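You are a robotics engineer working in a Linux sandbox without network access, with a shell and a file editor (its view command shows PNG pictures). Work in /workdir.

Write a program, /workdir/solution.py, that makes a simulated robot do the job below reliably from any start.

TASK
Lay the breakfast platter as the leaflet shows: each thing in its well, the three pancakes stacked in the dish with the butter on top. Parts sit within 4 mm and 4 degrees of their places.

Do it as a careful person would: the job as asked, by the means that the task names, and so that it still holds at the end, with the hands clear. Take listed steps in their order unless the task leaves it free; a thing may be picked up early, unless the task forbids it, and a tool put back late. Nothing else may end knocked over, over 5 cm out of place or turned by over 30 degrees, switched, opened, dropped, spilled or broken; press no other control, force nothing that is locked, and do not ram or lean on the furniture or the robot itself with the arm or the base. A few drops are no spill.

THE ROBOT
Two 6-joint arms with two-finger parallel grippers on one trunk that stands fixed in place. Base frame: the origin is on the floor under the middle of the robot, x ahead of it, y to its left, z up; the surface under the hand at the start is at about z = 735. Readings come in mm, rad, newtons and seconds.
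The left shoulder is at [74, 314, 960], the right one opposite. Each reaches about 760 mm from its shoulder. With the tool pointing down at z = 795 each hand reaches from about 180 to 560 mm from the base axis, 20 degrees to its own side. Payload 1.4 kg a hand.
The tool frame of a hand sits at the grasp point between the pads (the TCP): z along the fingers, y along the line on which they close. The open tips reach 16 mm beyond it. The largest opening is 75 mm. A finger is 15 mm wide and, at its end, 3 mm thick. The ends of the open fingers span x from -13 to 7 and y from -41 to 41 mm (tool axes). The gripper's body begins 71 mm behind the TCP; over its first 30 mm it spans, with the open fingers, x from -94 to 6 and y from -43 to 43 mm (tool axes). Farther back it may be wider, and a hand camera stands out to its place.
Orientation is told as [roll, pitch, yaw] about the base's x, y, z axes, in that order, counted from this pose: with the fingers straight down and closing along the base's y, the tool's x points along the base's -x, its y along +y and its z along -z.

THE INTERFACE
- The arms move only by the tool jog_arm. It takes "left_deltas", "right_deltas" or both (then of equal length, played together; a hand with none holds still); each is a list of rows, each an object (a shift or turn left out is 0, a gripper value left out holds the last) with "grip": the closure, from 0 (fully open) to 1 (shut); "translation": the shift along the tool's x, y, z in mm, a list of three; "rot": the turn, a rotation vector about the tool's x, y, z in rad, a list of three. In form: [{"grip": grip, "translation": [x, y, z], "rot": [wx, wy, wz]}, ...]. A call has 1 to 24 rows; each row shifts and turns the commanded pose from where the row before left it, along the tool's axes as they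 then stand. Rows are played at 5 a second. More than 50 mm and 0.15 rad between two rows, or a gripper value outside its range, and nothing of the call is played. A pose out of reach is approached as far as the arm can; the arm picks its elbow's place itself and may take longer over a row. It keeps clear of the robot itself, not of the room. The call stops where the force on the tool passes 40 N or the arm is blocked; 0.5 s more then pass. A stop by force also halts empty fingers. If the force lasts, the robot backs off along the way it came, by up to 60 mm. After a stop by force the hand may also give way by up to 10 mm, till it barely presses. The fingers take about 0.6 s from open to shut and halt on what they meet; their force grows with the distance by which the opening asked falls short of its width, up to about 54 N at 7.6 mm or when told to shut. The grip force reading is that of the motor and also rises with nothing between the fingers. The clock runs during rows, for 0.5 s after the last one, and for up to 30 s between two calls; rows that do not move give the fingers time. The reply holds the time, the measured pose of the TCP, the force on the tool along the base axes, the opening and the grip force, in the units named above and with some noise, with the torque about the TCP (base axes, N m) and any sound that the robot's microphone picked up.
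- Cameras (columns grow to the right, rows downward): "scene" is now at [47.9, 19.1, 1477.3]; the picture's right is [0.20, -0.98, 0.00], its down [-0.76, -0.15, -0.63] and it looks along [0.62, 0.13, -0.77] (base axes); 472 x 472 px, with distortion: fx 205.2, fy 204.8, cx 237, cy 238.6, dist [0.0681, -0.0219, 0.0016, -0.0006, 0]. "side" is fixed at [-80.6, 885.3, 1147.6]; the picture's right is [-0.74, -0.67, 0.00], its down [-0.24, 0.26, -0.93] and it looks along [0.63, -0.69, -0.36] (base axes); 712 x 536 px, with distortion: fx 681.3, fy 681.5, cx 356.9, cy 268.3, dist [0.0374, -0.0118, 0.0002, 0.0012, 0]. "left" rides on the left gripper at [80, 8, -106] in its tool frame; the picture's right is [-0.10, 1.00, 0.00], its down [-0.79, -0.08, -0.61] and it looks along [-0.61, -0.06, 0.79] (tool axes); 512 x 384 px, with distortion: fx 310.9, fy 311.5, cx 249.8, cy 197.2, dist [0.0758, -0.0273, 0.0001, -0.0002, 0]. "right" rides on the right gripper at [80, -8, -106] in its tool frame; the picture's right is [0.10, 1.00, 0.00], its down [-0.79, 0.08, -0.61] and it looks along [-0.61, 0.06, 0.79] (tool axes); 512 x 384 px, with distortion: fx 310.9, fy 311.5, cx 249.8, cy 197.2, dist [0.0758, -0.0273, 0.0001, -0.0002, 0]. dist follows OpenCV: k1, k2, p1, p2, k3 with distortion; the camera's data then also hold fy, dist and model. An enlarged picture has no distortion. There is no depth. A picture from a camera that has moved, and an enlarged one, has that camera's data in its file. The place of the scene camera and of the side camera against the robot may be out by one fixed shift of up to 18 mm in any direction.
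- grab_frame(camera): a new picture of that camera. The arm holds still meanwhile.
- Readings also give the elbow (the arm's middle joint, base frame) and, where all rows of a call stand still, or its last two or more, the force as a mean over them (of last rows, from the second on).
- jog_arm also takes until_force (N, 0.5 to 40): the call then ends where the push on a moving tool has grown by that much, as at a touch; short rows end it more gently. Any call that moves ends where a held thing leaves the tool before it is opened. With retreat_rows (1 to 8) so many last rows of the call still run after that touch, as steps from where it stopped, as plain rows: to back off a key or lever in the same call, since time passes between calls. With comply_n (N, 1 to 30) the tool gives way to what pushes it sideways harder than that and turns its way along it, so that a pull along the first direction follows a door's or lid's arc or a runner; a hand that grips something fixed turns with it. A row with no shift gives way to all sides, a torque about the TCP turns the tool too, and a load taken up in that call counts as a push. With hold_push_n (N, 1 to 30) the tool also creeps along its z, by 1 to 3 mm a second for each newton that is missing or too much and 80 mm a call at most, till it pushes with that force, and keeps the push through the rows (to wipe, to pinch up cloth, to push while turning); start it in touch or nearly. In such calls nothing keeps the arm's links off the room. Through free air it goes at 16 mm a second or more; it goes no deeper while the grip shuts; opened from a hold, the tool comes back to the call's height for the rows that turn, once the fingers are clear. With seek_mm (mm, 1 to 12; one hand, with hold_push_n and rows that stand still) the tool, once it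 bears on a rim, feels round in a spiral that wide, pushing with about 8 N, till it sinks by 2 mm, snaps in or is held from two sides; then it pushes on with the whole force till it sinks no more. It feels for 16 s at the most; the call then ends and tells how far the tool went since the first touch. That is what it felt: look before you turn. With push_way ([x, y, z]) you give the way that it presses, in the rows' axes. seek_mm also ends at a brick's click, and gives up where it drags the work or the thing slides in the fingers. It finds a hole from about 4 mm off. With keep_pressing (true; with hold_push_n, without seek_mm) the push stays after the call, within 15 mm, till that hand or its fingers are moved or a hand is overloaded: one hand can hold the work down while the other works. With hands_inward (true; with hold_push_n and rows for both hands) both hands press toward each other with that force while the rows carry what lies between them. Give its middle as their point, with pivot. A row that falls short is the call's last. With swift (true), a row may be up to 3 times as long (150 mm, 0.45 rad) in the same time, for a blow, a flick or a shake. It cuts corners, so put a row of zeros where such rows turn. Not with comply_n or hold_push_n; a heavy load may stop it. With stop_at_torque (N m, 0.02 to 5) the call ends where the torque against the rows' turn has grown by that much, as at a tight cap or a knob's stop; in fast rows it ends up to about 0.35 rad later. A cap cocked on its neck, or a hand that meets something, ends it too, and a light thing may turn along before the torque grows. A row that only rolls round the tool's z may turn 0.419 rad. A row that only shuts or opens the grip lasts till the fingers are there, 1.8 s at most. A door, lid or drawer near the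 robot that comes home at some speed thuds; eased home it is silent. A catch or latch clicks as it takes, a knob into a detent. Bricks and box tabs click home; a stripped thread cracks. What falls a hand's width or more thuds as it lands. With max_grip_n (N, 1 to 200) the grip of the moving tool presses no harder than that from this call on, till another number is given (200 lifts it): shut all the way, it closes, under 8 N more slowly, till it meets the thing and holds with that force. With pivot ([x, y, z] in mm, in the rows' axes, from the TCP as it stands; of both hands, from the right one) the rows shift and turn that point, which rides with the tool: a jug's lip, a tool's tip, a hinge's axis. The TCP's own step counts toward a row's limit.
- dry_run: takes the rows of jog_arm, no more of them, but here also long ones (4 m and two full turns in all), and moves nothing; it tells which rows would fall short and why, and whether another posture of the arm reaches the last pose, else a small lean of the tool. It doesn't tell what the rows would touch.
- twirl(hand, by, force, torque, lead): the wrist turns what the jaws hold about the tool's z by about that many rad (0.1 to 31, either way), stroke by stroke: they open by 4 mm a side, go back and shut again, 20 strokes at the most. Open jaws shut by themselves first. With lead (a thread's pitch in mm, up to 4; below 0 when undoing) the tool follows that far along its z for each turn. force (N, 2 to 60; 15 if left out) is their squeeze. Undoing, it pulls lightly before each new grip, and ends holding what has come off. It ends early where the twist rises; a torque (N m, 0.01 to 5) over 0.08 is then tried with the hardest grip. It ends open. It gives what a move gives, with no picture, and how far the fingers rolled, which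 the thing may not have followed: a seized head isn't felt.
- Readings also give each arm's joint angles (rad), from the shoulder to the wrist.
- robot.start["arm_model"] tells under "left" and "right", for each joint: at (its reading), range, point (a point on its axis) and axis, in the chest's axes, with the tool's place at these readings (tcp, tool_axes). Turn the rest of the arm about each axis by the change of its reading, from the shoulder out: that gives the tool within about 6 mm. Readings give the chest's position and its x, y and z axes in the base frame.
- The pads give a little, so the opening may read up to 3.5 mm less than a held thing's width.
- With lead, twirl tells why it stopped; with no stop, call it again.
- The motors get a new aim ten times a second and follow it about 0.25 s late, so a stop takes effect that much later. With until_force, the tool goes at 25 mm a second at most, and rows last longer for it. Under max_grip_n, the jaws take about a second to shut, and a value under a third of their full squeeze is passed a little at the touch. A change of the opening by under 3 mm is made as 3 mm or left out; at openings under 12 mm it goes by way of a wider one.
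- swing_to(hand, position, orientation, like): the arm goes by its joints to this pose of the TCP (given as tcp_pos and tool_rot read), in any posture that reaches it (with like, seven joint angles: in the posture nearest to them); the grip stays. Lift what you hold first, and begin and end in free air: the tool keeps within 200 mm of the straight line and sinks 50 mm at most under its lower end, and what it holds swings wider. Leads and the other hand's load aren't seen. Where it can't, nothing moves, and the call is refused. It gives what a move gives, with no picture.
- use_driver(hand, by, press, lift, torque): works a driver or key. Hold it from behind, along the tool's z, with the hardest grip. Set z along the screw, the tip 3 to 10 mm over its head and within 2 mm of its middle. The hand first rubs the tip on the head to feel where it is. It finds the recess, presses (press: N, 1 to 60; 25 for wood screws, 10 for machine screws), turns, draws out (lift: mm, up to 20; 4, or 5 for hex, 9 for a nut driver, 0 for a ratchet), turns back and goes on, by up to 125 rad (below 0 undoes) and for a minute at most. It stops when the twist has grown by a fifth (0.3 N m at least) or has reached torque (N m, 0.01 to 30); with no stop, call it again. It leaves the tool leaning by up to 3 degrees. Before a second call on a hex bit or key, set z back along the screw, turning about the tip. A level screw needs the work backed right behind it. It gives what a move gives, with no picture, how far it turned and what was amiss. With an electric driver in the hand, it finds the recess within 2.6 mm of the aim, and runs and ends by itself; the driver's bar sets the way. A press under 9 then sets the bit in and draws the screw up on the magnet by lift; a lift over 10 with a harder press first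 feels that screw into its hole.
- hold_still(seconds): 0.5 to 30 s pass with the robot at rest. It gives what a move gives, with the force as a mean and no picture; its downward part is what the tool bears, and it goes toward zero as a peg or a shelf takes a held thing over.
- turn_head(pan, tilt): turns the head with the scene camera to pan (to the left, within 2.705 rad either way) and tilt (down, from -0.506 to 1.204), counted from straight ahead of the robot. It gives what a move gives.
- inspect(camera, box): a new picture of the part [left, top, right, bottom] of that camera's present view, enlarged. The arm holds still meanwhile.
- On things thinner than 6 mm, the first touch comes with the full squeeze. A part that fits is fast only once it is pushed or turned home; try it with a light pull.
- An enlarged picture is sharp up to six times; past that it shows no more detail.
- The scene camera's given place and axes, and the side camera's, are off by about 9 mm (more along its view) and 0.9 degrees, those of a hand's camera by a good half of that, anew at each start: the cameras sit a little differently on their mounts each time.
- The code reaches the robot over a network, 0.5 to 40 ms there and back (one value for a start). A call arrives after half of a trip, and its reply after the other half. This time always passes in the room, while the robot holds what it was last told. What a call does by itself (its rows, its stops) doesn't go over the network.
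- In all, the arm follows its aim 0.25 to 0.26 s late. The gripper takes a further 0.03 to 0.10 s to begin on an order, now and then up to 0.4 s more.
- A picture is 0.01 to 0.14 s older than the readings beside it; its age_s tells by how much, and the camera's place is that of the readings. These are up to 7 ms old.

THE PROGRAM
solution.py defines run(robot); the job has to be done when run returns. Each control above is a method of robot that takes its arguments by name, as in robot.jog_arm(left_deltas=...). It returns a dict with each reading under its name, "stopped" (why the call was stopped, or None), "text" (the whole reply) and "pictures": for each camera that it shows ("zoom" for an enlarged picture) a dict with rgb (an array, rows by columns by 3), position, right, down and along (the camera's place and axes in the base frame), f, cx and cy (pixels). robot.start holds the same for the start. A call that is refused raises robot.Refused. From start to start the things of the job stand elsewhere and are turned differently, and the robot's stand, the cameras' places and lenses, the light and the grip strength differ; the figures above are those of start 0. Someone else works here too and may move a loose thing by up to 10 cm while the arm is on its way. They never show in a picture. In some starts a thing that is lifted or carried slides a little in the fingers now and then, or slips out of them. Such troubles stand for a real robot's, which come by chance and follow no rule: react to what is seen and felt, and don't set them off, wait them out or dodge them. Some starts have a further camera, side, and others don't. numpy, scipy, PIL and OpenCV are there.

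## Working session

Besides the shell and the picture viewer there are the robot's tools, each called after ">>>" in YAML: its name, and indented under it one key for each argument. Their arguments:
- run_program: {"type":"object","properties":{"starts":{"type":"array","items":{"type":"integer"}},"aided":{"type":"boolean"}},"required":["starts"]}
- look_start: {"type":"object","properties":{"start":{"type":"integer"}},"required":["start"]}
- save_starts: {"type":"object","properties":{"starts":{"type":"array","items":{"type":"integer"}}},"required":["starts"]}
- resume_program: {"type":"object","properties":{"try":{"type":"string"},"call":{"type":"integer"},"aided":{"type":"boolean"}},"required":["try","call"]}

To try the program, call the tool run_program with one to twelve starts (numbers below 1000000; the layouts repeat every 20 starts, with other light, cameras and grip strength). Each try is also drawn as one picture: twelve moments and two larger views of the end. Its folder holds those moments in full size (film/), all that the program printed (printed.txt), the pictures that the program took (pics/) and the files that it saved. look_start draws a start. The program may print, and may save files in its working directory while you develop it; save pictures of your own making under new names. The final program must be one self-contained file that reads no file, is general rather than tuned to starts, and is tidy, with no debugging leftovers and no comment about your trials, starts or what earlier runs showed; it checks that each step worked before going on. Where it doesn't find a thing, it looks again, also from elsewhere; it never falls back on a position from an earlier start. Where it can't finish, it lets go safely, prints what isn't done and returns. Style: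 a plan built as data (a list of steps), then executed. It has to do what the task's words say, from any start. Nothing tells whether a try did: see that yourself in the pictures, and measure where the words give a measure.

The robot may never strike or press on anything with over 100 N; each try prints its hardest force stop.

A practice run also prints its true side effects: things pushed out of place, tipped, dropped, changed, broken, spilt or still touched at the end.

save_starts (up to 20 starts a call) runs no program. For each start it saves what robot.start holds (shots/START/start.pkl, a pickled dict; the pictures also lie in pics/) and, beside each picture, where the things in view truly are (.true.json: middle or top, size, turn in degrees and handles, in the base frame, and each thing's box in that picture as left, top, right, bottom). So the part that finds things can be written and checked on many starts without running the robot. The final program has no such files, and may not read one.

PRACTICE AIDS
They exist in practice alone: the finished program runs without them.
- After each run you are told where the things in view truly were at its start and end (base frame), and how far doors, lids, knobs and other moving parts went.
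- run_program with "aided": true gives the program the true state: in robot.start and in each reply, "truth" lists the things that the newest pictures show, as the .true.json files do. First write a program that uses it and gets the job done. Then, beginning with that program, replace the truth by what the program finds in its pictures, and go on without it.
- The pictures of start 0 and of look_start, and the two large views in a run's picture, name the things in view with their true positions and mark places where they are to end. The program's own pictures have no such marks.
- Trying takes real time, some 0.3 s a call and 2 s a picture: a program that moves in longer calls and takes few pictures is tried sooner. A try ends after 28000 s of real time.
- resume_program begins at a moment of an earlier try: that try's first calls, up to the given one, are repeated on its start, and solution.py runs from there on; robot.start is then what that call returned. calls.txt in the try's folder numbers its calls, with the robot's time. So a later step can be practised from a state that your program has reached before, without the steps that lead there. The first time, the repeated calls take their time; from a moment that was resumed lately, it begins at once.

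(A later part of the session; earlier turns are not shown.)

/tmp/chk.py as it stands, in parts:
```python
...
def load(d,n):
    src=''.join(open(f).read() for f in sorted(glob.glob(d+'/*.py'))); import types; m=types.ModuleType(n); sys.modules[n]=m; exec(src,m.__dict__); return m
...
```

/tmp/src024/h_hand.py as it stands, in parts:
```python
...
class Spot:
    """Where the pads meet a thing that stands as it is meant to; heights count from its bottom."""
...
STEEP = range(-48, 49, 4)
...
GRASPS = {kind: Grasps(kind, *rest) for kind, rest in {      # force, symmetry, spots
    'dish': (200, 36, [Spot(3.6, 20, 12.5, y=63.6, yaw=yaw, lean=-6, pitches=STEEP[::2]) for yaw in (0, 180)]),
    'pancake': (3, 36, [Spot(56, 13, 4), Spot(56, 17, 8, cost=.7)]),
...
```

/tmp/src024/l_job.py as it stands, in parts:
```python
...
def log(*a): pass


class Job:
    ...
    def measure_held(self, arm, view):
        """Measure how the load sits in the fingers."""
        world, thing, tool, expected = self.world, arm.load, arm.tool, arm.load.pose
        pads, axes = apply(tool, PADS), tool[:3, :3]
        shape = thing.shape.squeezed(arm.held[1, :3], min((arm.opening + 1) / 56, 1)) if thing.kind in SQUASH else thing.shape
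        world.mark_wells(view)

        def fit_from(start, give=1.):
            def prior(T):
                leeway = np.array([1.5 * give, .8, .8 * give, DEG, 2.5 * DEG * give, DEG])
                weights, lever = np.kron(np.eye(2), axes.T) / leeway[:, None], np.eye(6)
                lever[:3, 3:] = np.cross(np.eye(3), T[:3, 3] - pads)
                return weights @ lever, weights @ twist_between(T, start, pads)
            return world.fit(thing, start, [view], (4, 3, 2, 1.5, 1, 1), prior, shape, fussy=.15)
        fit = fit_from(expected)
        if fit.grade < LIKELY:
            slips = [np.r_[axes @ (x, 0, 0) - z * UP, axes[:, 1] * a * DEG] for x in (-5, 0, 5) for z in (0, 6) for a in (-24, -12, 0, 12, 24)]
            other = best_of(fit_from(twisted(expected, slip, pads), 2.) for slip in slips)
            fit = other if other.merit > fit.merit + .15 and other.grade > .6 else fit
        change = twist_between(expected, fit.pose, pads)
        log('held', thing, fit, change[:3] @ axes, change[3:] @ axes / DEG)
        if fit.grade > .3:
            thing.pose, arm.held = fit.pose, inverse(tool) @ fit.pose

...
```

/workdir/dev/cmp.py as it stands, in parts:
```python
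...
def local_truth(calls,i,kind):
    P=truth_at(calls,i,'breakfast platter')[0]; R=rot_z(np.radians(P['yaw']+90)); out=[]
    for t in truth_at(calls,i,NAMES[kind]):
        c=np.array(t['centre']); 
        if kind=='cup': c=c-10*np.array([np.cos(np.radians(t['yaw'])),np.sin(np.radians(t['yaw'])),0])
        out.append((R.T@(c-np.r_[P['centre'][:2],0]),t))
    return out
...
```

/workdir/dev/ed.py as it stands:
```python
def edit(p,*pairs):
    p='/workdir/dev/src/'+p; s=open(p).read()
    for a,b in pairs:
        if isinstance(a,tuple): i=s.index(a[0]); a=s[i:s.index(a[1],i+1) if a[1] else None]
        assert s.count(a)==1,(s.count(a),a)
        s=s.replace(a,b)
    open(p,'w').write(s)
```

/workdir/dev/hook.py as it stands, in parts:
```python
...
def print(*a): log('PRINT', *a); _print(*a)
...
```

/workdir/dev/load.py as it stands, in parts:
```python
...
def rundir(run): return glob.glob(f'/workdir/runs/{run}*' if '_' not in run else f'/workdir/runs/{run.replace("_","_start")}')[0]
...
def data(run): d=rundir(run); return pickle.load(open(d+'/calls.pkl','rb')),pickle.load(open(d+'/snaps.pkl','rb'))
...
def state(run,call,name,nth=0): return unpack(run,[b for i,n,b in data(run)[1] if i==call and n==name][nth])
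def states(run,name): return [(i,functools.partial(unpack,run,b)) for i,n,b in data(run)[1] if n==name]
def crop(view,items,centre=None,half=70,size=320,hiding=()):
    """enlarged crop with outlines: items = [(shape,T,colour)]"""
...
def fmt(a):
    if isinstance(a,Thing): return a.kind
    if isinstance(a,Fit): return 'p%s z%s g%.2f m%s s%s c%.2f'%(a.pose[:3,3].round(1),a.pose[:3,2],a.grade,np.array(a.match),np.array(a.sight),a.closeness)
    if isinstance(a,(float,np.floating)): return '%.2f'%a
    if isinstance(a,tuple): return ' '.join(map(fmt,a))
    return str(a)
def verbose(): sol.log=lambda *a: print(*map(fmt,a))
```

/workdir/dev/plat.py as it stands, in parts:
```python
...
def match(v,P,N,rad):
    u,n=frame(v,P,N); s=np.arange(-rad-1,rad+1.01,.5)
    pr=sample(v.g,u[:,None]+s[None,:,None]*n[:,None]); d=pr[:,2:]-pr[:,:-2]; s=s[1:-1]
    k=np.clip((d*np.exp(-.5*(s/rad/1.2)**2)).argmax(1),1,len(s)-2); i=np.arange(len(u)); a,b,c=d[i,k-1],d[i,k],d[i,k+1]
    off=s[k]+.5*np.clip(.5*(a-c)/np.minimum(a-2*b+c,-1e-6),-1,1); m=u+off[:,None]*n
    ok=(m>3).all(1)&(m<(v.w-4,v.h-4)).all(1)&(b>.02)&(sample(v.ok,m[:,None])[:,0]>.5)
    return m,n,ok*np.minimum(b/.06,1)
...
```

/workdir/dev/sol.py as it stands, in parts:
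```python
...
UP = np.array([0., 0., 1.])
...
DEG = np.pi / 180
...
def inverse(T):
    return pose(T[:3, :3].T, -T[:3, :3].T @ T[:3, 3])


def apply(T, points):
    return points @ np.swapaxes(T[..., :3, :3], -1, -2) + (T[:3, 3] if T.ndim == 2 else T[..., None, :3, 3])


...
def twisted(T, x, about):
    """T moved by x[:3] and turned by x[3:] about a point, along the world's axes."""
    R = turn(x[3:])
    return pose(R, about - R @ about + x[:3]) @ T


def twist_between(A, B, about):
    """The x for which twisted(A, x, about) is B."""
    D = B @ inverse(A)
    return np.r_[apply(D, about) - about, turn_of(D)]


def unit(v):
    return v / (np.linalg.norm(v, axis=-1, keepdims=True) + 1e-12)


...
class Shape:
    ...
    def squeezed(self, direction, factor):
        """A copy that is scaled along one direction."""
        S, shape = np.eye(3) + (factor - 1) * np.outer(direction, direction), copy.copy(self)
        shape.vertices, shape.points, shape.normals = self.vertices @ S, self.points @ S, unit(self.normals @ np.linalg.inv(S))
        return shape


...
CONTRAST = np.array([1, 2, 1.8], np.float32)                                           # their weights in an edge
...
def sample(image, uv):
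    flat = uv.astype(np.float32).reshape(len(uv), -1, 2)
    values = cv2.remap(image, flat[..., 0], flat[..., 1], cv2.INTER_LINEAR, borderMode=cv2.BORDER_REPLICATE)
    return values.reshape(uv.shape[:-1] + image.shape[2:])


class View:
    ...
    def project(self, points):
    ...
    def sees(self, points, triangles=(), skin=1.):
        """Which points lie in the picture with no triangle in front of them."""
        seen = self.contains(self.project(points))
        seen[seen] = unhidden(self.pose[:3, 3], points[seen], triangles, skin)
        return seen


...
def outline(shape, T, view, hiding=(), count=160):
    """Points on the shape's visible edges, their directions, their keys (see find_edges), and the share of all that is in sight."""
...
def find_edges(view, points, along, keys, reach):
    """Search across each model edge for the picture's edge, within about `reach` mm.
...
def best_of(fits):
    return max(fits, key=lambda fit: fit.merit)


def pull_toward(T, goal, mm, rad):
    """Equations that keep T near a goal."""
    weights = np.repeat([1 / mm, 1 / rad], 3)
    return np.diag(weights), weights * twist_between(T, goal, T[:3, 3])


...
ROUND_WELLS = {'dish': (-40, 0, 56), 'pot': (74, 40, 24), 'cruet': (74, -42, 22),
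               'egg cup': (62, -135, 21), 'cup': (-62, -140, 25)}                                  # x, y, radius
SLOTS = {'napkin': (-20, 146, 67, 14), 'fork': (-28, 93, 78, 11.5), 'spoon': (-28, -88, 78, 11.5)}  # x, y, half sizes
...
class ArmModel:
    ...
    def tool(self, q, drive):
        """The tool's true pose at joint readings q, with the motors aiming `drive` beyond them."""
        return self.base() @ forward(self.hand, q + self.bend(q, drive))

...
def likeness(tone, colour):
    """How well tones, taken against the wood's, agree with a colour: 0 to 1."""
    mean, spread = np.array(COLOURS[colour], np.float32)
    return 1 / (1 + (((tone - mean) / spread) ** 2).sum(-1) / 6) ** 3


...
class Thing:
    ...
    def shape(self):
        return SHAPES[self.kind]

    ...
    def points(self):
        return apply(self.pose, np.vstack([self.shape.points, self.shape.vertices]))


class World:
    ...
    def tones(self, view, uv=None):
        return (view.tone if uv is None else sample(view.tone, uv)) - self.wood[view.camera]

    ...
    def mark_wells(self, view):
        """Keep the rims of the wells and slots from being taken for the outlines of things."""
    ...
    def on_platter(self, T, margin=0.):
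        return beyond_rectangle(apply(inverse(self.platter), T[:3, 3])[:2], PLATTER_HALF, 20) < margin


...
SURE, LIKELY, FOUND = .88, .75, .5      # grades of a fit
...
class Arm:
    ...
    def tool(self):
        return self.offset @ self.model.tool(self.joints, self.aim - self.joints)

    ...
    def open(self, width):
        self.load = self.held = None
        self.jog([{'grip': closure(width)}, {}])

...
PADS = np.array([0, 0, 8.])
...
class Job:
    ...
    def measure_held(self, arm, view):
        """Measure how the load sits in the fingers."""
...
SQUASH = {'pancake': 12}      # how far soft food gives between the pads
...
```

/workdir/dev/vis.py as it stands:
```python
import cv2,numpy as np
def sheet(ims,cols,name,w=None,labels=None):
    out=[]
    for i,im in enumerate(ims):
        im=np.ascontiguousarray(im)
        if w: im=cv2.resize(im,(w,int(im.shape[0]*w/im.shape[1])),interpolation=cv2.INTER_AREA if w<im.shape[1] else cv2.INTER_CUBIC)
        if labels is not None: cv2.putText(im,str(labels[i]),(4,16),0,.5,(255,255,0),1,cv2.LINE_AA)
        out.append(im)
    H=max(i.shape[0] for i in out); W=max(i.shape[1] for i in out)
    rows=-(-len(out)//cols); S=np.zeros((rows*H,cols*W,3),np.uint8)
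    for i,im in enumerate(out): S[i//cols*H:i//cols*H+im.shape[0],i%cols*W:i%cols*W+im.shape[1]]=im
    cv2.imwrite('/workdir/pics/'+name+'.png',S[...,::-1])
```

View /workdir/pics/sp3.png

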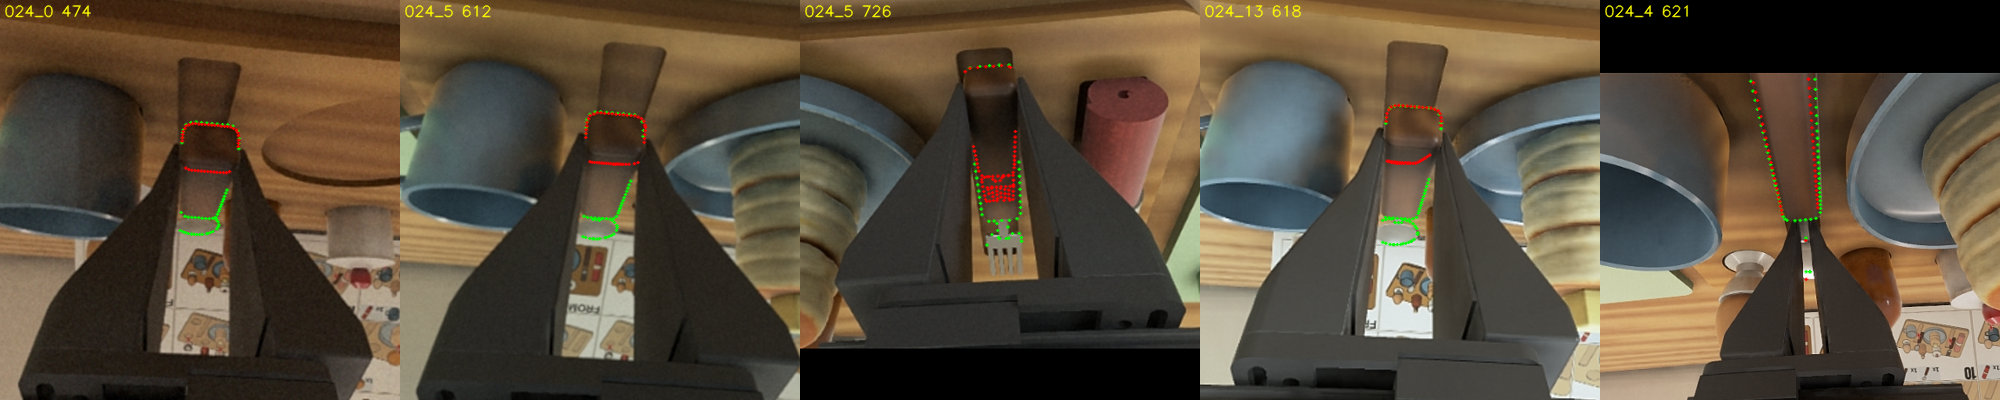

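```bash
cd /workdir/dev; python - <<'EOF'
from ed import edit
edit('l_job.py',
(("        fit = fit_from(expected)\n","        change = twist_between(expected"),
'''
        def between_pads(T):
            x, y, z = apply(inverse(tool) @ T, shape.points).T
            return ((np.abs(x) < 6) & (np.abs(y) > arm.opening / 2 - 1.5) & (np.abs(z) < 14)).any()

        def outline_found(fit):
            uv = view.project(outline(shape, fit.pose, view, view.blockers, 400)[0])
            return fit.match[0] * len(np.unique(uv // 6, axis=0))
        fit = fit_from(expected)
        if fit.grade < LIKELY:
            slips = [twisted(expected, np.r_[axes @ (x, 0, 0) - z * UP, axes[:, 1] * a * DEG], pads)
                     for x in (-5, 0, 5) for z in range(0, 29, 7) for a in range(-24, 25, 12)]
            others = [other for other in (fit_from(T, 2.) for T in slips if between_pads(T))
                      if other.merit > fit.merit + .15 and other.grade > .6 and between_pads(other.pose)]
            fit = best_of([fit] + [other for other in others if outline_found(other) > outline_found(fit)])
'''))
EOF
bash build.sh; (python he1.py 024_0 024_2 024_4 024_5 > /tmp/a.txt & python he1.py 024_7 024_9 024_13 024_15 > /tmp/b.txt; wait; cat /tmp/a.txt /tmp/b.txt | grep -v "butter\|pancake" | awk '!/true tilt (2[0-9]|3[0-9]|4[0-9]|5[0-9])/')
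cat > po1.py <<'EOF'
from load import *
from cmp import local_truth
import re
run,kind,well=sys.argv[1:4]; calls=data(run)[0][1]; on=False
c=np.array({**ROUND_WELLS,**SLOTS}[well][:2])
for l in open(rundir(run)+'/log.txt'):
    m=re.match(r'\[(\d+)\] +(\w+) (.*)',l)
    if not m: continue
    if m[2]=='pick': on=m[3].startswith(kind+' ')
    if on and m[2] in('pick','held','above','down','error','anchor'):
        p,t=min(local_truth(calls,int(m[1]),kind),key=lambda x:np.linalg.norm(x[0][:2]-c))
        print(l.strip()[:130],'| true',(p-np.r_[c,0]).round(1),t['tilt'],t['yaw'])
EOF
python po1.py 024_4 pot pot | head -40
```

```text
024_0 478 spoon before [ 5. -0. -1.] 0 after [ -3.  -0. -28.] 23 true tilt 1 BAD 
024_0 482 spoon before [ 7.  0. -2.] 0 after [ -1.   0. -31.] 24 true tilt 1 BAD 
024_0 486 spoon before [ 6.  0. -1.] 0 after [ -3.  -0. -29.] 23 true tilt 0 BAD 
024_2 281 pot before [ 1. -1.  1.] 0 after [ 0. -1.  1.] 4 true tilt 6  
024_2 437 cup before [-1. -2. 27.] 1 after [-0. -3.  6.] 1 true tilt 3 BAD 
024_2 463 cup before [-0. -1. 23.] 0 after [-0. -0.  1.] 0 true tilt 1  
024_2 523 napkin before [ 2. -3.  3.] 1 after [ 1. -0.  1.] 1 true tilt 2  
024_4 590 spoon before [-0. -1.  1.] 0 after [ 5. -1.  2.] 1 true tilt 2 BAD 
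024_4 621 spoon before [ 3. -1. -3.] 0 after [ 7.  0. -6.] 7 true tilt 6 BAD 
024_5 81 dish before [-4. -4.  0.] 2 after [ 0. -1. -1.] 1 true tilt 1  
024_5 612 spoon before [ 0. -0.  1.] 1 after [-10.  -0. -26.] 25 true tilt 1 BAD 
024_5 726 fork before [1. 0. 0.] 0 after [ -4.  -1. -23.] 21 true tilt 0 BAD 
156 fits 0.20901694053258651 s each
024_7 511 cup before [ 1.  1. 22.] 1 after [0. 0. 1.] 8 true tilt 8  
024_7 513 cup before [-2.  4. 21.] 2 after [0. 0. 0.] 2 true tilt 3  
024_7 515 cup before [ 5. -8. 19.] 2 after [ 1. -1.  1.] 13 true tilt 13  
024_7 517 cup before [ 0. -2. 18.] 3 after [-1.  2.  1.] 6 true tilt 2  
024_7 554 cup before [-2.  1.  6.] 4 after [-2.  1.  6.] 4 true tilt 6 BAD 
024_9 78 dish before [4. 1. 0.] 2 after [ 3.  1. -0.] 3 true tilt 3  
024_9 329 cruet before [-2. -1. -0.] 1 after [ -2.  -2. -20.] 2 true tilt 2 BAD 
024_13 346 egg before [-2.  1.  1.] 74 after [-1.  4.  1.] 74 true tilt 119 BAD 
024_13 404 egg before [-0. -0.  0.] 0 after [-0. -0.  0.] 2 true tilt 5  
150 fits 0.18204570770263673 s each
[304] pick pot right -0.19 True tilt 8.75 open 68.00 miss [-0.4  0.1 -0. ] opening 45.00 31.40 | true [ -35. -501.  761.] 18 -142.0
[308] anchor [ 0.5 -0.3 -0.1] [ 0.  0. -0.] | true [ -3.  -3. 786.] 1 8.0
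[308] held pot p[443.3  91.3 786.8] z[0.01 0.01 1.  ] g0.82 m0.82 s0.85 [-0.2  0.3 -0.1] [ 0.1 -0.9 -0. ] | true [ -3.  -3. 786.] 1 8.0
[310] anchor [-0.8  0.6  0.2] [ 0. -0.  0.] | true [  1.   0. 779.] 0 8.0
[310] held pot p[447.   94.9 779.9] z[-0.  0.  1.] g0.84 m0.84 s0.84 [ 0.1  0.1 -0.1] [ 0.1  0.  -0. ] | true [  1.   0. 779.] 0 8.0
[313] above [-0.1 -0.3  0. ] | true [  2.   3. 775.] 1 8.0
[315] down [-0.6 -0.3 -5.4] 5.50 | true [  1.   1. 769.] 0 8.0
[321] above [-0.1 -0.5  0. ] | true [  2.   3. 775.] 1 8.0
[323] down [-0.9 -1.5 -6.1] 5.50 | true [  1.   3. 770.] 0 8.0
[327] above [-0.5 -0.6  0. ] | true [  3.   5. 775.] 1 8.0
[329] down [-1.3 -1.8 -6.3] 5.50 | true [  2.   4. 770.] 0 8.0
[336] above [-0.9 -0.1  0. ] | true [  2.   1. 772.] 0 8.0
[339] down [-2.6 -1.4 -6.3] 5.50 | true [  2.   1. 770.] 1 8.0
[346] above [-0.4 -0.4  0. ] | true [  1.   3. 772.] 1 8.0
[348] down [-1.  -1.3 -6.5] 5.50 | true [  1.   3. 770.] 1 8.0
[355] above [-0.2 -0.6  0. ] | true [  1.   5. 774.] 1 8.0
[357] down [-1.3 -1.  -6.9] 5.50 | true [  1.   4. 771.] 2 8.0
[368] above [-0.3 -1.   0. ] | true [  3.   4. 777.] 1 8.0
[370] down [-0.6 -0.6 -6. ] 5.50 | true [  1.   2. 770.] 2 8.0
[377] above [-0.6 -0.7  0. ] | true [  0.   3. 771.] 2 8.0
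[379] down [-1.2 -1.5 -7.1] 5.50 | true [  0.   3. 771.] 2 8.0
[383] above [ 0.5 -0.2  0. ] | true [  3.   5. 777.] 1 8.0
[385] down [ 0.3 -0.9 -6.6] 5.50 | true [  1.   4. 771.] 1 8.0
[386] above [-0.4 -0.5  0. ] | true [  2.   5. 776.] 1 8.0
[388] down [-0.5 -1.5 -6.6] 5.50 | true [  1.   3. 770.] 1 8.0
[392] anchor [ 0.9 -1.   0.1] [ 0.  -0.1  0. ] | true [  0.   1. 768.] 7 8.0
[396] anchor [0.6 0.2 0.1] [-0. -0. -0.] | true [  0.   1. 768.] 7 8.0
[396] error pot [-0.1  0.3  2.4] 7.50 | true [  0.   1. 768.] 7 8.0
[398] anchor [ 0.6 -0.9  0.6] [-0. -0.  0.] | true [  0.   1. 768.] 7 8.0
[407] pick pot left -0.90 True tilt 6.39 open 68.00 miss [0.5 0.4 1.3] opening 45.00 30.60 | true [  0.   1. 768.] 7 8.0
[410] anchor [ 1.1 -0.7 -0. ] [-0. -0. -0.] | true [  1.  -3. 797.] 1 -14.0
[410] held pot p[447.3  93.3 797.4] z[-0.02  0.01  1.  ] g0.82 m0.82 s0.84 [ 0.2  0.  -0. ] [-0.5 -0.3  0.1] | true [  1.  -3. 797.] 1 -14.0
[412] anchor [0.1 0.2 0. ] [-0. -0. -0.] | true [ -1.  -2. 777.] 0 -10.0
[412] held pot p[445.   94.3 776.9] z[0.   0.01 1.  ] g0.80 m0.80 s0.84 [ 0.2  0.1 -0.2] [-0.2 -0.   0. ] | true [ -1.  -2. 777.] 0 -10.0
[414] above [ 0.5 -0.3  0. ] | true [  3.  -2. 777.] 1 -10.0
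[416] down [ 1.1 -1.2 -1.2] 5.50 | true [ -1.   0. 765.] 1 -10.0
[420] anchor [ 0.1 -0.2 -0.1] [-0.  -0.1 -0. ] | true [ -1.   1. 765.] 0 -10.0
[424] anchor [ 0.9 -0.7  0.2] [-0.  -0.1  0. ] | true [ -1.   1. 765.] 0 -10.0
[424] error pot [-1.1  0.4 -0.1] 0.09 | true [ -1.   1. 765.] 0 -10.0
[427] anchor [-0.1 -0.1 -0.1] [-0. -0. -0.] | true [ -1.   1. 765.] 0 -10.0
```

```bash
cd /workdir/dev; cat > sp3.py <<'EOF'
from load import *
ims=[];labels=[]
verbose()
for run,i in (('024_5',612),('024_5',726),('024_9',329),('024_2',437),('024_4',590),('024_4',621)):
    job,(arm,view)=state(run,i,'measure_held'); th=arm.load; T=th.pose; w=job.world; w.mark_wells(view)
    f=w.fit(th,T,[view],(2,1.5,1),lambda X:pull_toward(X,T,1,DEG),fussy=.15); print(run,i,fmt(f))
    job.measure_held(arm,view)
    print([len(np.unique(view.project(outline(th.shape,X,view,view.blockers,400)[0])//6,axis=0)) for X in (T,th.pose)])
    ims.append(crop(view,[(th.shape,T,(0,255,0)),(th.shape,th.pose,(255,0,0))],centre=apply(arm.tool,PADS),half=55,size=480)); labels.append(f'{run} {i}')
vis.sheet(ims,3,'sp3',labels=labels)
EOF
python sp3.py
```

```text
024_5 612 p[481.3 -62.7 783.8] z[0.01 0.01 1.  ] g0.66 m[0.66] s[0.62] c0.44
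held spoon p[471.1 -63.  757. ] z[0.42 0.01 0.91] g0.80 m[0.8] s[0.7] c0.50 [ 0.44  0.2  -0.46] [-0.05 24.35  0.09]
[37, 26]
024_5 726 p[482.5 125.8 764.9] z[-0. -0.  1.] g0.72 m[0.72] s[0.41] c0.46
held fork p[477.4 124.4 741.7] z[0.36 0.01 0.93] g1.00 m[1.] s[0.81] c0.64 [-2.07 -0.41 -0.64] [ 0.17 21.42  0.54]
[45, 46]
024_9 329 p[491.2 -79.8 795.5] z[ 0.01 -0.02  1.  ] g0.75 m[0.75] s[0.73] c0.43
held cruet p[491.  -80.2 776.3] z[ 0.01 -0.04  1.  ] g0.91 m[0.91] s[0.95] c0.48 [14.13  0.29 13.29] [ 0.02  0.94 -0.01]
[83, 106]
024_2 437 p[379.8 -86.3 808. ] z[-0.01 -0.01  1.  ] g0.41 m[0.41] s[0.92] c0.19
held cup p[380.5 -86.9 787.1] z[-0.01 -0.01  1.  ] g0.72 m[0.72] s[0.94] c0.31 [ 3.28 -0.1  20.79] [0.4  0.17 0.21]
[167, 160]
024_4 590 p[344.7 -31.4 767.1] z[-0. -0.  1.] g0.84 m[0.84] s[0.43] c0.66
held spoon p[349.7 -31.5 767.9] z[ 0.01 -0.    1.  ] g0.88 m[0.88] s[0.41] c0.69 [-5.17 -0.22  0.27] [-0.12  0.86 -0.67]
[71, 67]
024_4 621 p[345.1 -30.2 765.2] z[-0. -0.  1.] g0.70 m[0.7] s[0.52] c0.45
held spoon p[349.2 -29.2 762. ] z[ 0.12 -0.01  0.99] g0.87 m[0.87] s[0.49] c0.66 [-2.95  0.96  6.66] [-0.36  7.22 -0.21]
[68, 65]
```

View /workdir/pics/sp3.png

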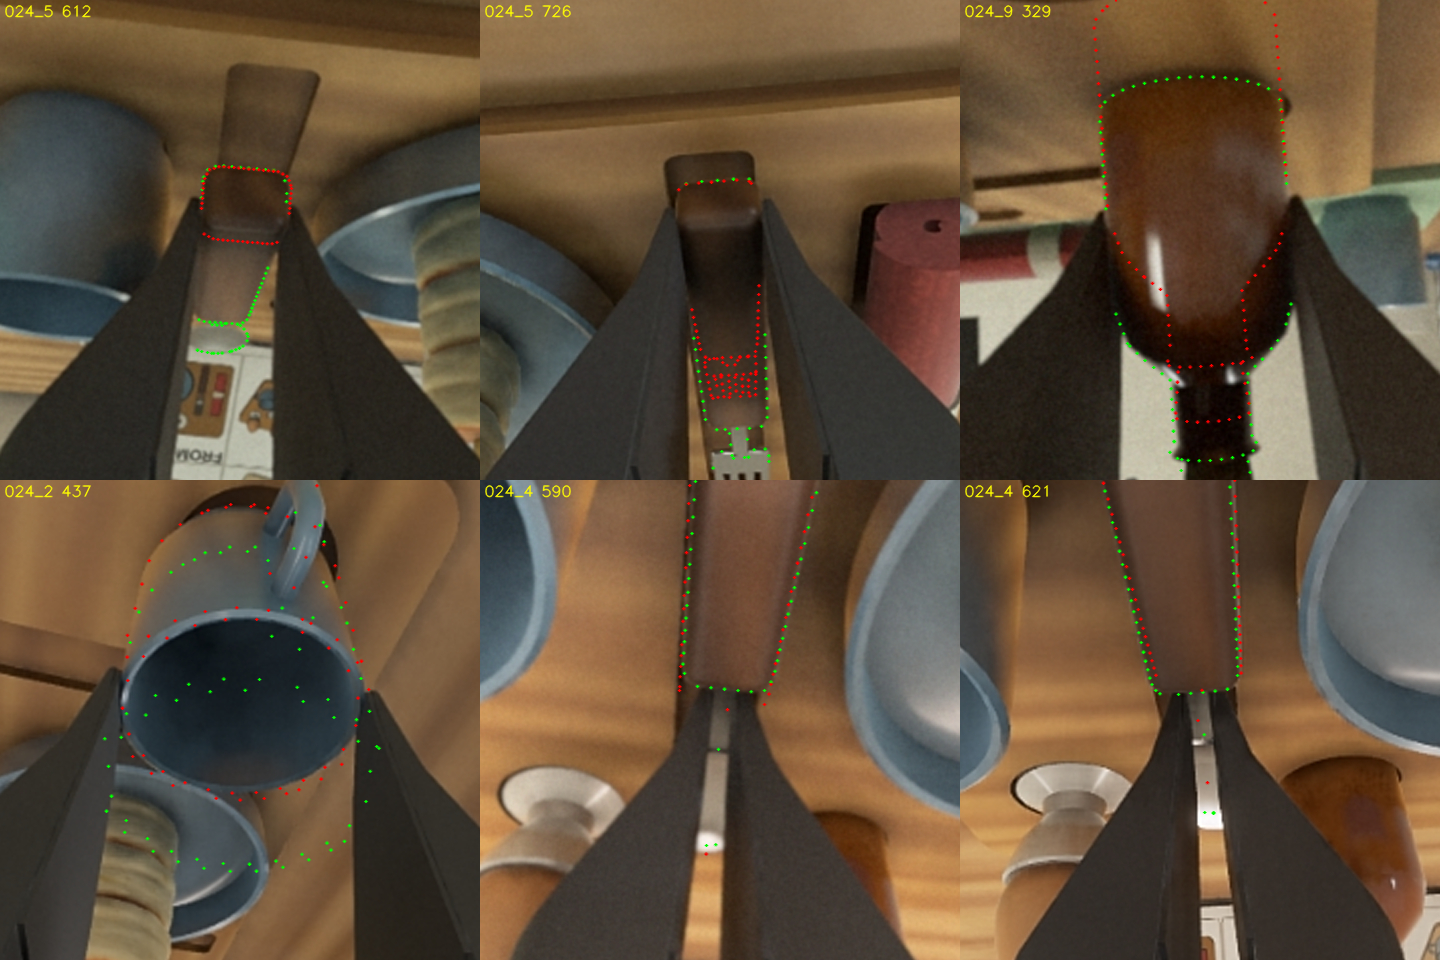

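```bash
cd /workdir/dev; cat > he2.py <<'EOF'
from load import *
from cmp import local_truth
import collections,pickle
S=collections.defaultdict(list)
sol.LIKELY=0
for run in sys.argv[2:]:
    calls=data(run)[0][1]; last=0
    for i,f in states(run,'measure_held'):
        first=i-last>2 and any(k.get('max_grip_n') for n,k,r in calls[max(last,i-8):i]); last=i
        if not first: continue
        job,(arm,view)=f(); w=job.world; th=arm.load; P=w.platter; before=th.pose
        if not w.on_platter(before): continue
        got=[]; sol.log=lambda *a: got.append(a)
        job.measure_held(arm,view); fit=got[-1][2]
        def e(T):
            loc=P[:3,:3].T@(T[:3,3]-np.r_[P[:2,3],0]); c,t=min(local_truth(calls,i,th.kind),key=lambda x:np.linalg.norm(x[0]-loc))
            tilt=np.degrees(np.arccos(abs(T[2,0 if th.kind=='napkin' else 2])))
            d=P[:3,:3]@(loc-c); y=unit(arm.tool[:3,1]*(1,1,0))
            return np.r_[d@np.cross(y,-UP),d@y,d[2],tilt-t['tilt']]
        S[th.kind].append(np.r_[e(before),e(th.pose),fit.grade,fit.closeness])
pickle.dump(dict(S),open(sys.argv[1],'wb'))
EOF
(python he2.py /tmp/a.pkl 024_0 024_2 024_4 024_5 & python he2.py /tmp/b.pkl 024_7 024_9 024_13 024_15; wait); python - <<'EOF'
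import pickle,numpy as np
np.set_printoptions(precision=1,suppress=True,linewidth=200)
a,b=(pickle.load(open(f'/tmp/{x}.pkl','rb')) for x in 'ab')
for k in a:
    X=np.array(a[k]+b[k]); ok=np.abs(X[:,2])<10; Y=X[ok]
    print('%-8s n%2d before mean'%(k,len(Y)),Y[:,:4].mean(0),'sd',Y[:,:4].std(0),' after mean',Y[:,4:8].mean(0),'sd',Y[:,4:8].std(0),'g min %.2f med %.2f c min %.2f'%(Y[:,8].min(),np.median(Y[:,8]),Y[:,9].min()),[tuple(x.round(2)) for x in X[~ok][:,8:]] or '')
EOF
```

```text
egg cup  n 8 before mean [-0.1 -0.3  0.3 -0.2] sd [1.3 0.6 1.2 0.4]  after mean [-0.4 -0.3  0.2 -0.5] sd [1.  0.5 0.6 0.5] g min 0.78 med 0.91 c min 0.41 
cruet    n 8 before mean [-0.9 -0.2 -0.   0.1] sd [1.1 0.8 0.8 0.4]  after mean [-1.2 -0.2  0.1 -0. ] sd [1.2 0.7 0.6 0.6] g min 0.79 med 0.86 c min 0.40 
pot      n 9 before mean [-0.  -0.2 -0.3 -0.7] sd [0.6 0.5 0.7 1.9]  after mean [ 0.1 -0.1 -0.1 -0.2] sd [0.6 0.4 0.7 0.8] g min 0.76 med 0.82 c min 0.43 
egg      n12 before mean [ 0.1 -0.   0.1 -0.7] sd [1.2 0.5 1.2 1.6]  after mean [-0.7  0.  -0.3 -0.2] sd [1.  0.3 0.6 1.7] g min 0.89 med 0.98 c min 0.51 
lid      n 8 before mean [ 0.2 -0.1 -0.3  0.2] sd [0.9 0.5 0.5 0.6]  after mean [ 0.1 -0.  -0.1 -0. ] sd [0.6 0.3 0.4 0.5] g min 0.88 med 0.96 c min 0.56 
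cup      n12 before mean [-0.3  0.4 -0.2  0. ] sd [0.7 0.4 0.4 0.4]  after mean [-0.4  0.3 -0.1  0.2] sd [0.6 0.4 0.3 0.2] g min 0.72 med 0.86 c min 0.44 [(np.float64(0.41), np.float64(0.2)), (np.float64(0.53), np.float64(0.23)), (np.float64(0.59), np.float64(0.24))]
napkin   n 9 before mean [-0.8  0.1  1.1 -0.7] sd [1.  0.5 0.9 1. ]  after mean [-0.6  0.2  1.3 -0.3] sd [0.9 0.7 0.4 0.8] g min 0.85 med 0.88 c min 0.50 
spoon    n14 before mean [ 0.  -0.4  0.  -0.7] sd [1.  0.6 0.8 1.1]  after mean [-0.1 -0.3  0.7 -0.3] sd [1.1 0.5 0.6 1.5] g min 0.60 med 0.68 c min 0.36 
fork     n10 before mean [ 0.2  0.3 -0.4  0. ] sd [0.9 0.7 0.7 0.3]  after mean [-0.3  0.2 -0.2  0.1] sd [0.7 0.5 0.6 0.4] g min 0.65 med 0.88 c min 0.45 
dish     n 7 before mean [ 3.5 -0.1  0.5 -0.3] sd [1.8 0.8 0.3 0.4]  after mean [ 2.3 -0.1  0.   0.8] sd [1.5 0.6 0.6 0.9] g min 0.62 med 0.74 c min 0.38 
pancake  n22 before mean [ 0.3  0.  -0.1 -0.7] sd [0.8 0.4 1.1 2.1]  after mean [ 0.5  0.1 -0.1  0.2] sd [0.7 0.5 0.9 1.6] g min 0.76 med 0.90 c min 0.39 
butter   n 8 before mean [-0.2  0.   0.5 -2.7] sd [1.1 0.4 0.7 4.6]  after mean [-0.2 -0.   0.6 -1.9] sd [0.4 0.5 0.9 3.5] g min 0.87 med 0.96 c min 0.55 
```

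```bash
cd /workdir/dev; python - <<'EOF'
from ed import edit
edit('l_job.py',
(("        fit = fit_from(expected)\n","        change = twist_between(expected"),
'''        snug, loose = fit_from(expected, .6), fit_from(expected, 1.5)
        fit = loose if loose.merit > snug.merit + .08 else snug
        if fit.merit < .9:
            slips = [twisted(expected, np.r_[axes @ (x, 0, 0) - z * UP, axes[:, 1] * a * DEG], pads)
                     for x in (-5, 0, 5) for z in range(0, 29, 7) for a in range(-24, 25, 12)]
            others = [other for other in (fit_from(T, 2.) for T in slips if between_pads(T))
                      if other.merit > max(fit.merit + .15, 2.5 * fit.merit - .9, .8) and between_pads(other.pose)]
            fit = best_of([fit] + [other for other in others if outline_found(other) > outline_found(fit)])
'''),
("def fit_from(start, give=1.):","def fit_from(start, give):"))
edit('h_hand.py',("Spot(3.6, 20, 12.5, y=63.6, yaw=yaw, lean=-6, pitches=STEEP[::2]) for yaw in (0, 180)]","Spot(3.6, 20, 12.5, x, 63.6, yaw, lean=-6, pitches=STEEP[::2]) for x, yaw in ((-3.4, 0), (3.4, 180))]"))
EOF
bash build.sh
cat > he3.py <<'EOF'
"""synthetic slips"""
from load import *
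import collections
S=collections.defaultdict(list); rng=np.random.default_rng(1)
for run in sys.argv[1:]:
    calls=data(run)[0][1]; last=0
    for i,f in states(run,'measure_held'):
        first=i-last>2 and any(k.get('max_grip_n') for n,k,r in calls[max(last,i-8):i]); last=i
        if not first: continue
        job,(arm,view)=f(); th=arm.load; T0=th.pose
        job.measure_held(arm,view); T1=th.pose
        pads=apply(arm.tool,PADS); moved=twist_between(T0,T1,pads)
        if np.linalg.norm(moved[:3])>4 or np.linalg.norm(moved[3:])>6*DEG: print(run,i,th.kind,'moved',moved[:3],moved[3:]/DEG); continue
        zmax={'cup':22,'cruet':20,'pot':14,'egg':10,'pancake':10,'napkin':10,'egg cup':8,'dish':8}.get(th.kind,5)
        z=rng.uniform(.3,1)*zmax; a=rng.uniform(-18,18)
        th.pose=twisted(T1,np.r_[z*UP,arm.tool[:3,1]*a*DEG],pads); arm.held=inverse(arm.tool)@th.pose
        job.measure_held(arm,view); d=twist_between(T1,th.pose,T1[:3,3])
        S[th.kind].append('%.0f/%.0f>%.0f/%.0f'%(z,a,np.linalg.norm(d[:3]),np.linalg.norm(d[3:])/DEG))
for k,v in S.items(): print(k,*v)
EOF
(python he3.py 024_0 024_2 024_4 024_5 > /tmp/a.txt & python he3.py 024_7 024_9 024_13 024_15 > /tmp/b.txt; wait; cat /tmp/a.txt /tmp/b.txt)
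```

```text
024_2 437 cup moved [  0.29  -0.63 -21.04] [-0.11 -0.39 -0.26]
024_2 463 cup moved [ -0.14   0.82 -21.79] [ 0.16 -0.23  0.84]
024_4 81 dish moved [ 4.43  0.35 -0.34] [ 0.41  0.07 -0.05]
024_5 81 dish moved [ 4.66  3.47 -0.9 ] [-0.49  1.14  0.05]
egg cup 5/16>0/0 3/12>1/0 6/-9>7/1 5/-3>4/3 6/-2>4/3
cruet 8/16>1/1 10/-3>2/0 16/10>4/3 17/-10>1/1 18/-16>1/0 14/12>3/4 16/-5>0/2
pot 12/-3>11/3 10/-17>1/0 6/11>0/3 12/-12>0/0 8/-7>0/0 9/-5>1/0 5/-11>1/2
egg 8/1>1/2 5/10>1/6 4/-15>1/11 9/13>2/1 8/-12>6/15 5/-7>2/7
lid 3/-2>2/1 2/-3>1/0 5/-1>2/1 3/-18>1/0 3/3>2/2 5/10>3/2
cup 10/-9>10/10 18/-8>18/9 14/17>0/0 11/-18>0/0 11/-3>0/0 19/9>0/0
napkin 10/8>1/0 8/8>8/7 9/-8>9/8 4/5>0/0 7/15>1/1 8/0>1/0 4/-0>3/0
spoon 3/-8>7/8 2/17>18/16 3/-14>8/10 4/10>43/33 4/15>16/13 2/5>2/0 3/8>4/5 4/-2>3/2 5/5>4/1 2/-13>8/7 3/10>1/2 3/10>28/22
fork 2/1>1/0 4/17>1/0 2/-1>1/1 4/-6>2/6 3/-11>3/8 3/-13>3/13 5/-4>2/1 3/12>3/1
dish 5/-16>3/2
pancake 7/13>6/9 7/-9>6/3 9/0>9/3 9/-3>0/1 7/-17>7/17 8/15>7/10 10/-9>2/0 5/-15>2/0 5/9>5/9
butter 3/9>4/9 4/14>4/13 4/-13>5/14
024_7 511 cup moved [  0.28  -1.52 -20.27] [5.9  4.85 0.03]
dish 5/16>4/2 6/15>3/2 3/-1>1/0 6/-2>1/0
pancake 4/16>4/14 5/-3>5/2 9/-3>2/6 3/1>2/1 6/-16>1/0 7/13>7/9 7/-9>4/1 9/-3>0/0 7/-17>2/1 8/15>7/9 7/12>5/5 8/-5>1/0 10/-4>9/7
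butter 3/-17>1/5 4/0>3/1 3/9>3/10 4/14>9/8 3/12>3/12
egg cup 7/1>7/0 3/12>5/10 6/-9>1/0 5/-5>2/1
cruet 11/10>10/2 16/10>2/3 9/11>15/1 17/-10>0/1 8/-11>1/0 10/-7>1/0
pot 7/-2>1/1 6/-15>1/0 12/-16>2/2 12/-12>1/0 7/3>0/0
lid 2/-3>1/1 5/-1>2/1 2/5>1/1 3/8>2/2 4/9>4/4
cup 10/-9>10/9 11/-18>0/0 17/-2>1/0 16/15>1/0 17/0>1/0 8/-0>7/2
napkin 8/-8>1/0 8/8>1/0 9/5>3/1 9/-6>1/0 4/-13>2/5
spoon 3/17>1/1 5/8>7/7 4/-8>8/7 2/5>9/6 3/-11>41/34 5/-9>0/0 2/-15>36/30 2/9>8/8 3/10>1/4 3/10>2/1
egg 7/-8>0/5 9/13>0/1 6/-7>6/7 8/-12>2/3 6/-18>7/15 5/-3>1/5 10/10>3/10
fork 2/17>1/0 3/-14>1/7 4/10>2/1 4/17>3/2 4/-13>10/13 3/-3>3/1 3/-13>9/12
```

```bash
cd /workdir/dev; cat > he4.py <<'EOF'
from load import *
import pickle
rng=np.random.default_rng(1); out=[]
def hyps(job,arm,view,expected):
    world,thing,tool=job.world,arm.load,arm.tool
    pads, axes = apply(tool, PADS), tool[:3, :3]
    shape = thing.shape.squeezed(arm.held[1, :3], min((arm.opening + 1) / 56, 1)) if thing.kind in SQUASH else thing.shape
    def fit_from(start, give):
        def prior(T):
            leeway = np.array([1.5 * give, .8, .8 * give, DEG, 2.5 * DEG * give, DEG])
            weights, lever = np.kron(np.eye(2), axes.T) / leeway[:, None], np.eye(6)
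            lever[:3, 3:] = np.cross(np.eye(3), T[:3, 3] - pads)
            return weights @ lever, weights @ twist_between(T, start, pads)
        return world.fit(thing, start, [view], (4, 3, 2, 1.5, 1, 1), prior, shape, fussy=.15)
    def feats(fit):
        T=fit.pose; pts,al,ke,_=outline(shape,T,view,view.blockers,400); n=len(np.unique(view.project(pts)//6,axis=0))
        ac,off,clear=find_edges(view,pts,al,ke*0,1)
        uv=view.project(pts+off[:,None]*ac); d=unit(view.project(pts+.1*ac)-view.project(pts))
        step=np.linalg.norm((sample(view.tone,uv+1.5*d)-sample(view.tone,uv-1.5*d))*CONTRAST,axis=1)
        near=np.exp(-(off/.6)**2)
        P=apply(T,shape.points[:600]); col=shape.colours[shape.point_face[:600]]
        seen=view.sees(P,view.blockers+[apply(T,shape.vertices)[shape.faces]]); tone=world.tones(view,view.project(P))
        like=np.zeros(600)
        for c in set(col): like[col==c]=likeness(tone[col==c],c)
        area=len(np.unique(view.project(P[seen])//10,axis=0))
        return dict(T=T,g=fit.grade,c=fit.closeness,n=n,strong=np.mean(np.minimum(step/.25,1)*near),root=np.mean(np.sqrt(step)*near),like=like[seen].mean(),area=area)
    def between(T):
        x, y, z = apply(inverse(tool) @ T, shape.points).T
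        return ((np.abs(x) < 6) & (np.abs(y) > arm.opening / 2 - 1.5) & (np.abs(z) < 14)).any()
    slips=[twisted(expected, np.r_[axes @ (x, 0, 0) - z * UP, axes[:, 1] * a * DEG], pads) for x in (0,) for z in range(0, 29, 5) for a in range(-24, 25, 12)]
    return feats(fit_from(expected,.6)),[feats(f) for f in (fit_from(T,2.) for T in slips if between(T)) if between(f.pose)]
for run in sys.argv[2:]:
    calls=data(run)[0][1]; last=0
    for i,f in states(run,'measure_held'):
        first=i-last>2 and any(k.get('max_grip_n') for n,k,r in calls[max(last,i-8):i]); last=i
        if not first: continue
        job,(arm,view)=f(); th=arm.load; T0=th.pose
        job.measure_held(arm,view); T1=th.pose; pads=apply(arm.tool,PADS)
        zmax={'cup':22,'cruet':20,'pot':14,'egg':10,'pancake':10,'napkin':10,'egg cup':8,'dish':8}.get(th.kind,5)
        z=rng.uniform(.3,1)*zmax; a=rng.uniform(-18,18)
        out.append((run,i,th.kind,T1,hyps(job,arm,view,T0),hyps(job,arm,view,twisted(T1,np.r_[z*UP,arm.tool[:3,1]*a*DEG],pads))))
pickle.dump(out,open(sys.argv[1],'wb'))
EOF
time (python he4.py /tmp/a.pkl 024_0 024_2 024_4 024_5 & python he4.py /tmp/b.pkl 024_7 024_9 024_13 024_15; wait)
cat > he5.py <<'EOF'
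from load import *
import itertools
D=sum((pickle.load(open(f'/tmp/{x}.pkl','rb')) for x in 'ab'),[])
def wrong(kind,T,T1):
    d=twist_between(T1,T,T1[:3,3]); return np.linalg.norm(d[:3])>3.5 or (np.linalg.norm(d[3:])>6*DEG and kind not in('egg','butter'))
def trial(score,margin,show=False):
    fp=[];fn=[]
    for run,i,kind,T1,real,syn in D:
        for (E,H),lst in((real,fp),(syn,fn)):
            h=max(H,key=lambda h:score(h,E)) if H else E
            c=h if score(h,E)>score(E,E)+margin else E
            if wrong(kind,c['T'],T1): lst.append((run,i,kind,np.linalg.norm((c['T']-T1)[:3,3]).round()))
    if show: print(fp); print([(k,d) for _,_,k,d in fn])
    return len(fp),len(fn),sum(d>7 for *_,d in fn)
print(len(D),'none',trial(lambda h,E:0,1))
S={'merit':lambda h,E:h['g']+.5*h['c'],
   'strong':lambda h,E:2*h['strong'],
   'root':lambda h,E:2*h['root'],
   'merit*n':lambda h,E:(h['g']+.5*h['c']-.4)*h['n']/E['n'],
   'root*n':lambda h,E:2*(h['root']-.05)*h['n']/E['n'],
   'merit*minn':lambda h,E:(h['g']+.5*h['c'])*min(h['n']/E['n'],1),
   'merit+like':lambda h,E:(h['g']+.5*h['c'])*min(h['n']/E['n'],1)+.5*np.log(h['like']/E['like']),
   'root+like':lambda h,E:2*h['root']*min(h['n']/E['n'],1)+.5*np.log(h['like']/E['like']),
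   'all':lambda h,E:(h['root']+.5*h['g']+.5*h['c'])*min(h['n']/E['n'],1)**.7+.3*np.log(h['like']/E['like']),
   }
if __name__=='__main__':
  for k,s in S.items(): print(k,[trial(s,m) for m in(.04,.08,.12,.16,.22)])
EOF
python he5.py
```

```text
159 none (4, 138, np.int64(68))
merit [(25, 21, np.int64(11)), (18, 23, np.int64(11)), (14, 23, np.int64(11)), (12, 24, np.int64(11)), (7, 33, np.int64(14))]
strong [(15, 19, np.int64(11)), (12, 19, np.int64(11)), (9, 19, np.int64(11)), (7, 20, np.int64(11)), (7, 21, np.int64(11))]
root [(17, 19, np.int64(9)), (11, 19, np.int64(9)), (8, 20, np.int64(9)), (8, 21, np.int64(10)), (5, 22, np.int64(10))]
merit*n [(18, 21, np.int64(11)), (10, 21, np.int64(11)), (7, 24, np.int64(11)), (5, 30, np.int64(11)), (5, 33, np.int64(11))]
root*n [(11, 18, np.int64(7)), (9, 19, np.int64(7)), (7, 18, np.int64(7)), (6, 19, np.int64(7)), (4, 21, np.int64(7))]
merit*minn [(14, 22, np.int64(11)), (7, 25, np.int64(11)), (4, 26, np.int64(11)), (4, 30, np.int64(11)), (3, 36, np.int64(13))]
merit+like [(15, 20, np.int64(6)), (11, 24, np.int64(8)), (8, 26, np.int64(9)), (7, 29, np.int64(11)), (3, 35, np.int64(11))]
root+like [(10, 18, np.int64(3)), (7, 19, np.int64(3)), (4, 19, np.int64(3)), (4, 20, np.int64(4)), (3, 23, np.int64(6))]
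all [(9, 13, np.int64(3)), (6, 13, np.int64(3)), (4, 13, np.int64(3)), (3, 16, np.int64(4)), (3, 20, np.int64(4))]
real	2m53.182s
user	5m42.163s
sys	0m1.376s
```

```bash
cd /workdir/dev; cat > he6.py <<'EOF'
from he5 import *
res=[]
for wr,wg,wc,pn,wl,cap in itertools.product((0,1,2),(0,.5,1),(0,.5,1),(.4,.7,1),(.15,.3,.5),(1,1.2)):
    if not wr+wg+wc: continue
    s=lambda h,E:((wr*h['root']+wg*h['g']+wc*h['c'])/(wr*.4+wg*.85+wc*.5)*min(h['n']/E['n'],cap)**pn+wl*np.log(h['like']/E['like']))
    r=[trial(s,m) for m in(.08,.12,.16,.2)]
    res.append((np.mean(sorted(3*a+b+2*c for a,b,c in r)[:3]),(wr,wg,wc,pn,wl,cap),[tuple(map(int,x)) for x in r]))
res.sort(key=lambda r:r[0])
for r in res[:6]+[r for r in res if r[1][0]==0][:4]: print(r)
trial(S['all'],.13,True)
EOF
sed -i 's/^def wrong(kind,T,T1):/_c={}\ndef wrong(kind,T,T1):\n    if id(T) not in _c: _c[id(T)]=wrong0(kind,T,T1)\n    return _c[id(T)]\ndef wrong0(kind,T,T1):/' he5.py; time python he6.py
```

```text
159 none (4, 138, np.int64(68))
(np.float64(28.0), (2, 0, 0.5, 0.7, 0.3, 1.2), [(7, 11, 2), (5, 11, 2), (4, 12, 2), (3, 13, 2)])
(np.float64(29.333333333333332), (2, 0.5, 0.5, 0.7, 0.3, 1.2), [(7, 12, 2), (4, 12, 2), (4, 14, 2), (3, 15, 3)])
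(np.float64(29.666666666666668), (2, 0, 0.5, 0.7, 0.15, 1.2), [(6, 11, 2), (5, 11, 2), (4, 12, 2), (3, 14, 4)])
(np.float64(29.666666666666668), (2, 0.5, 0.5, 0.7, 0.3, 1), [(5, 12, 2), (4, 12, 2), (3, 15, 3), (3, 17, 3)])
(np.float64(30.333333333333332), (2, 0, 0.5, 0.7, 0.15, 1), [(7, 12, 3), (3, 12, 3), (3, 14, 4), (3, 16, 4)])
(np.float64(30.333333333333332), (2, 0, 0.5, 1, 0.3, 1), [(7, 13, 3), (3, 13, 3), (3, 15, 3), (3, 16, 4)])
(np.float64(47.666666666666664), (0, 0.5, 1, 1, 0.15, 1), [(8, 18, 4), (6, 18, 4), (5, 22, 6), (4, 28, 8)])
(np.float64(48.333333333333336), (0, 0.5, 1, 0.7, 0.3, 1), [(10, 15, 4), (8, 18, 4), (5, 21, 5), (4, 23, 7)])
(np.float64(48.666666666666664), (0, 0.5, 1, 0.4, 0.15, 1), [(9, 17, 7), (6, 19, 7), (4, 21, 7), (4, 22, 7)])
(np.float64(49.333333333333336), (0, 0.5, 0.5, 0.7, 0.15, 1), [(10, 17, 5), (6, 18, 5), (4, 23, 7), (3, 30, 7)])
[('024_2', 437, 'cup', np.float64(4.0)), ('024_5', 81, 'dish', np.float64(4.0)), ('024_7', 652, 'spoon', np.float64(3.0)), ('024_15', 341, 'egg', np.float64(4.0))]
[('spoon', np.float64(18.0)), ('cup', np.float64(5.0)), ('fork', np.float64(5.0)), ('pancake', np.float64(1.0)), ('spoon', np.float64(4.0)), ('cruet', np.float64(6.0)), ('pancake', np.float64(5.0)), ('pancake', np.float64(2.0)), ('butter', np.float64(10.0)), ('spoon', np.float64(6.0)), ('butter', np.float64(6.0)), ('spoon', np.float64(41.0)), ('spoon', np.float64(9.0)), ('spoon', np.float64(5.0)), ('egg', np.float64(4.0))]
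real	0m19.311s
user	0m19.476s
sys	0m0.032s
```

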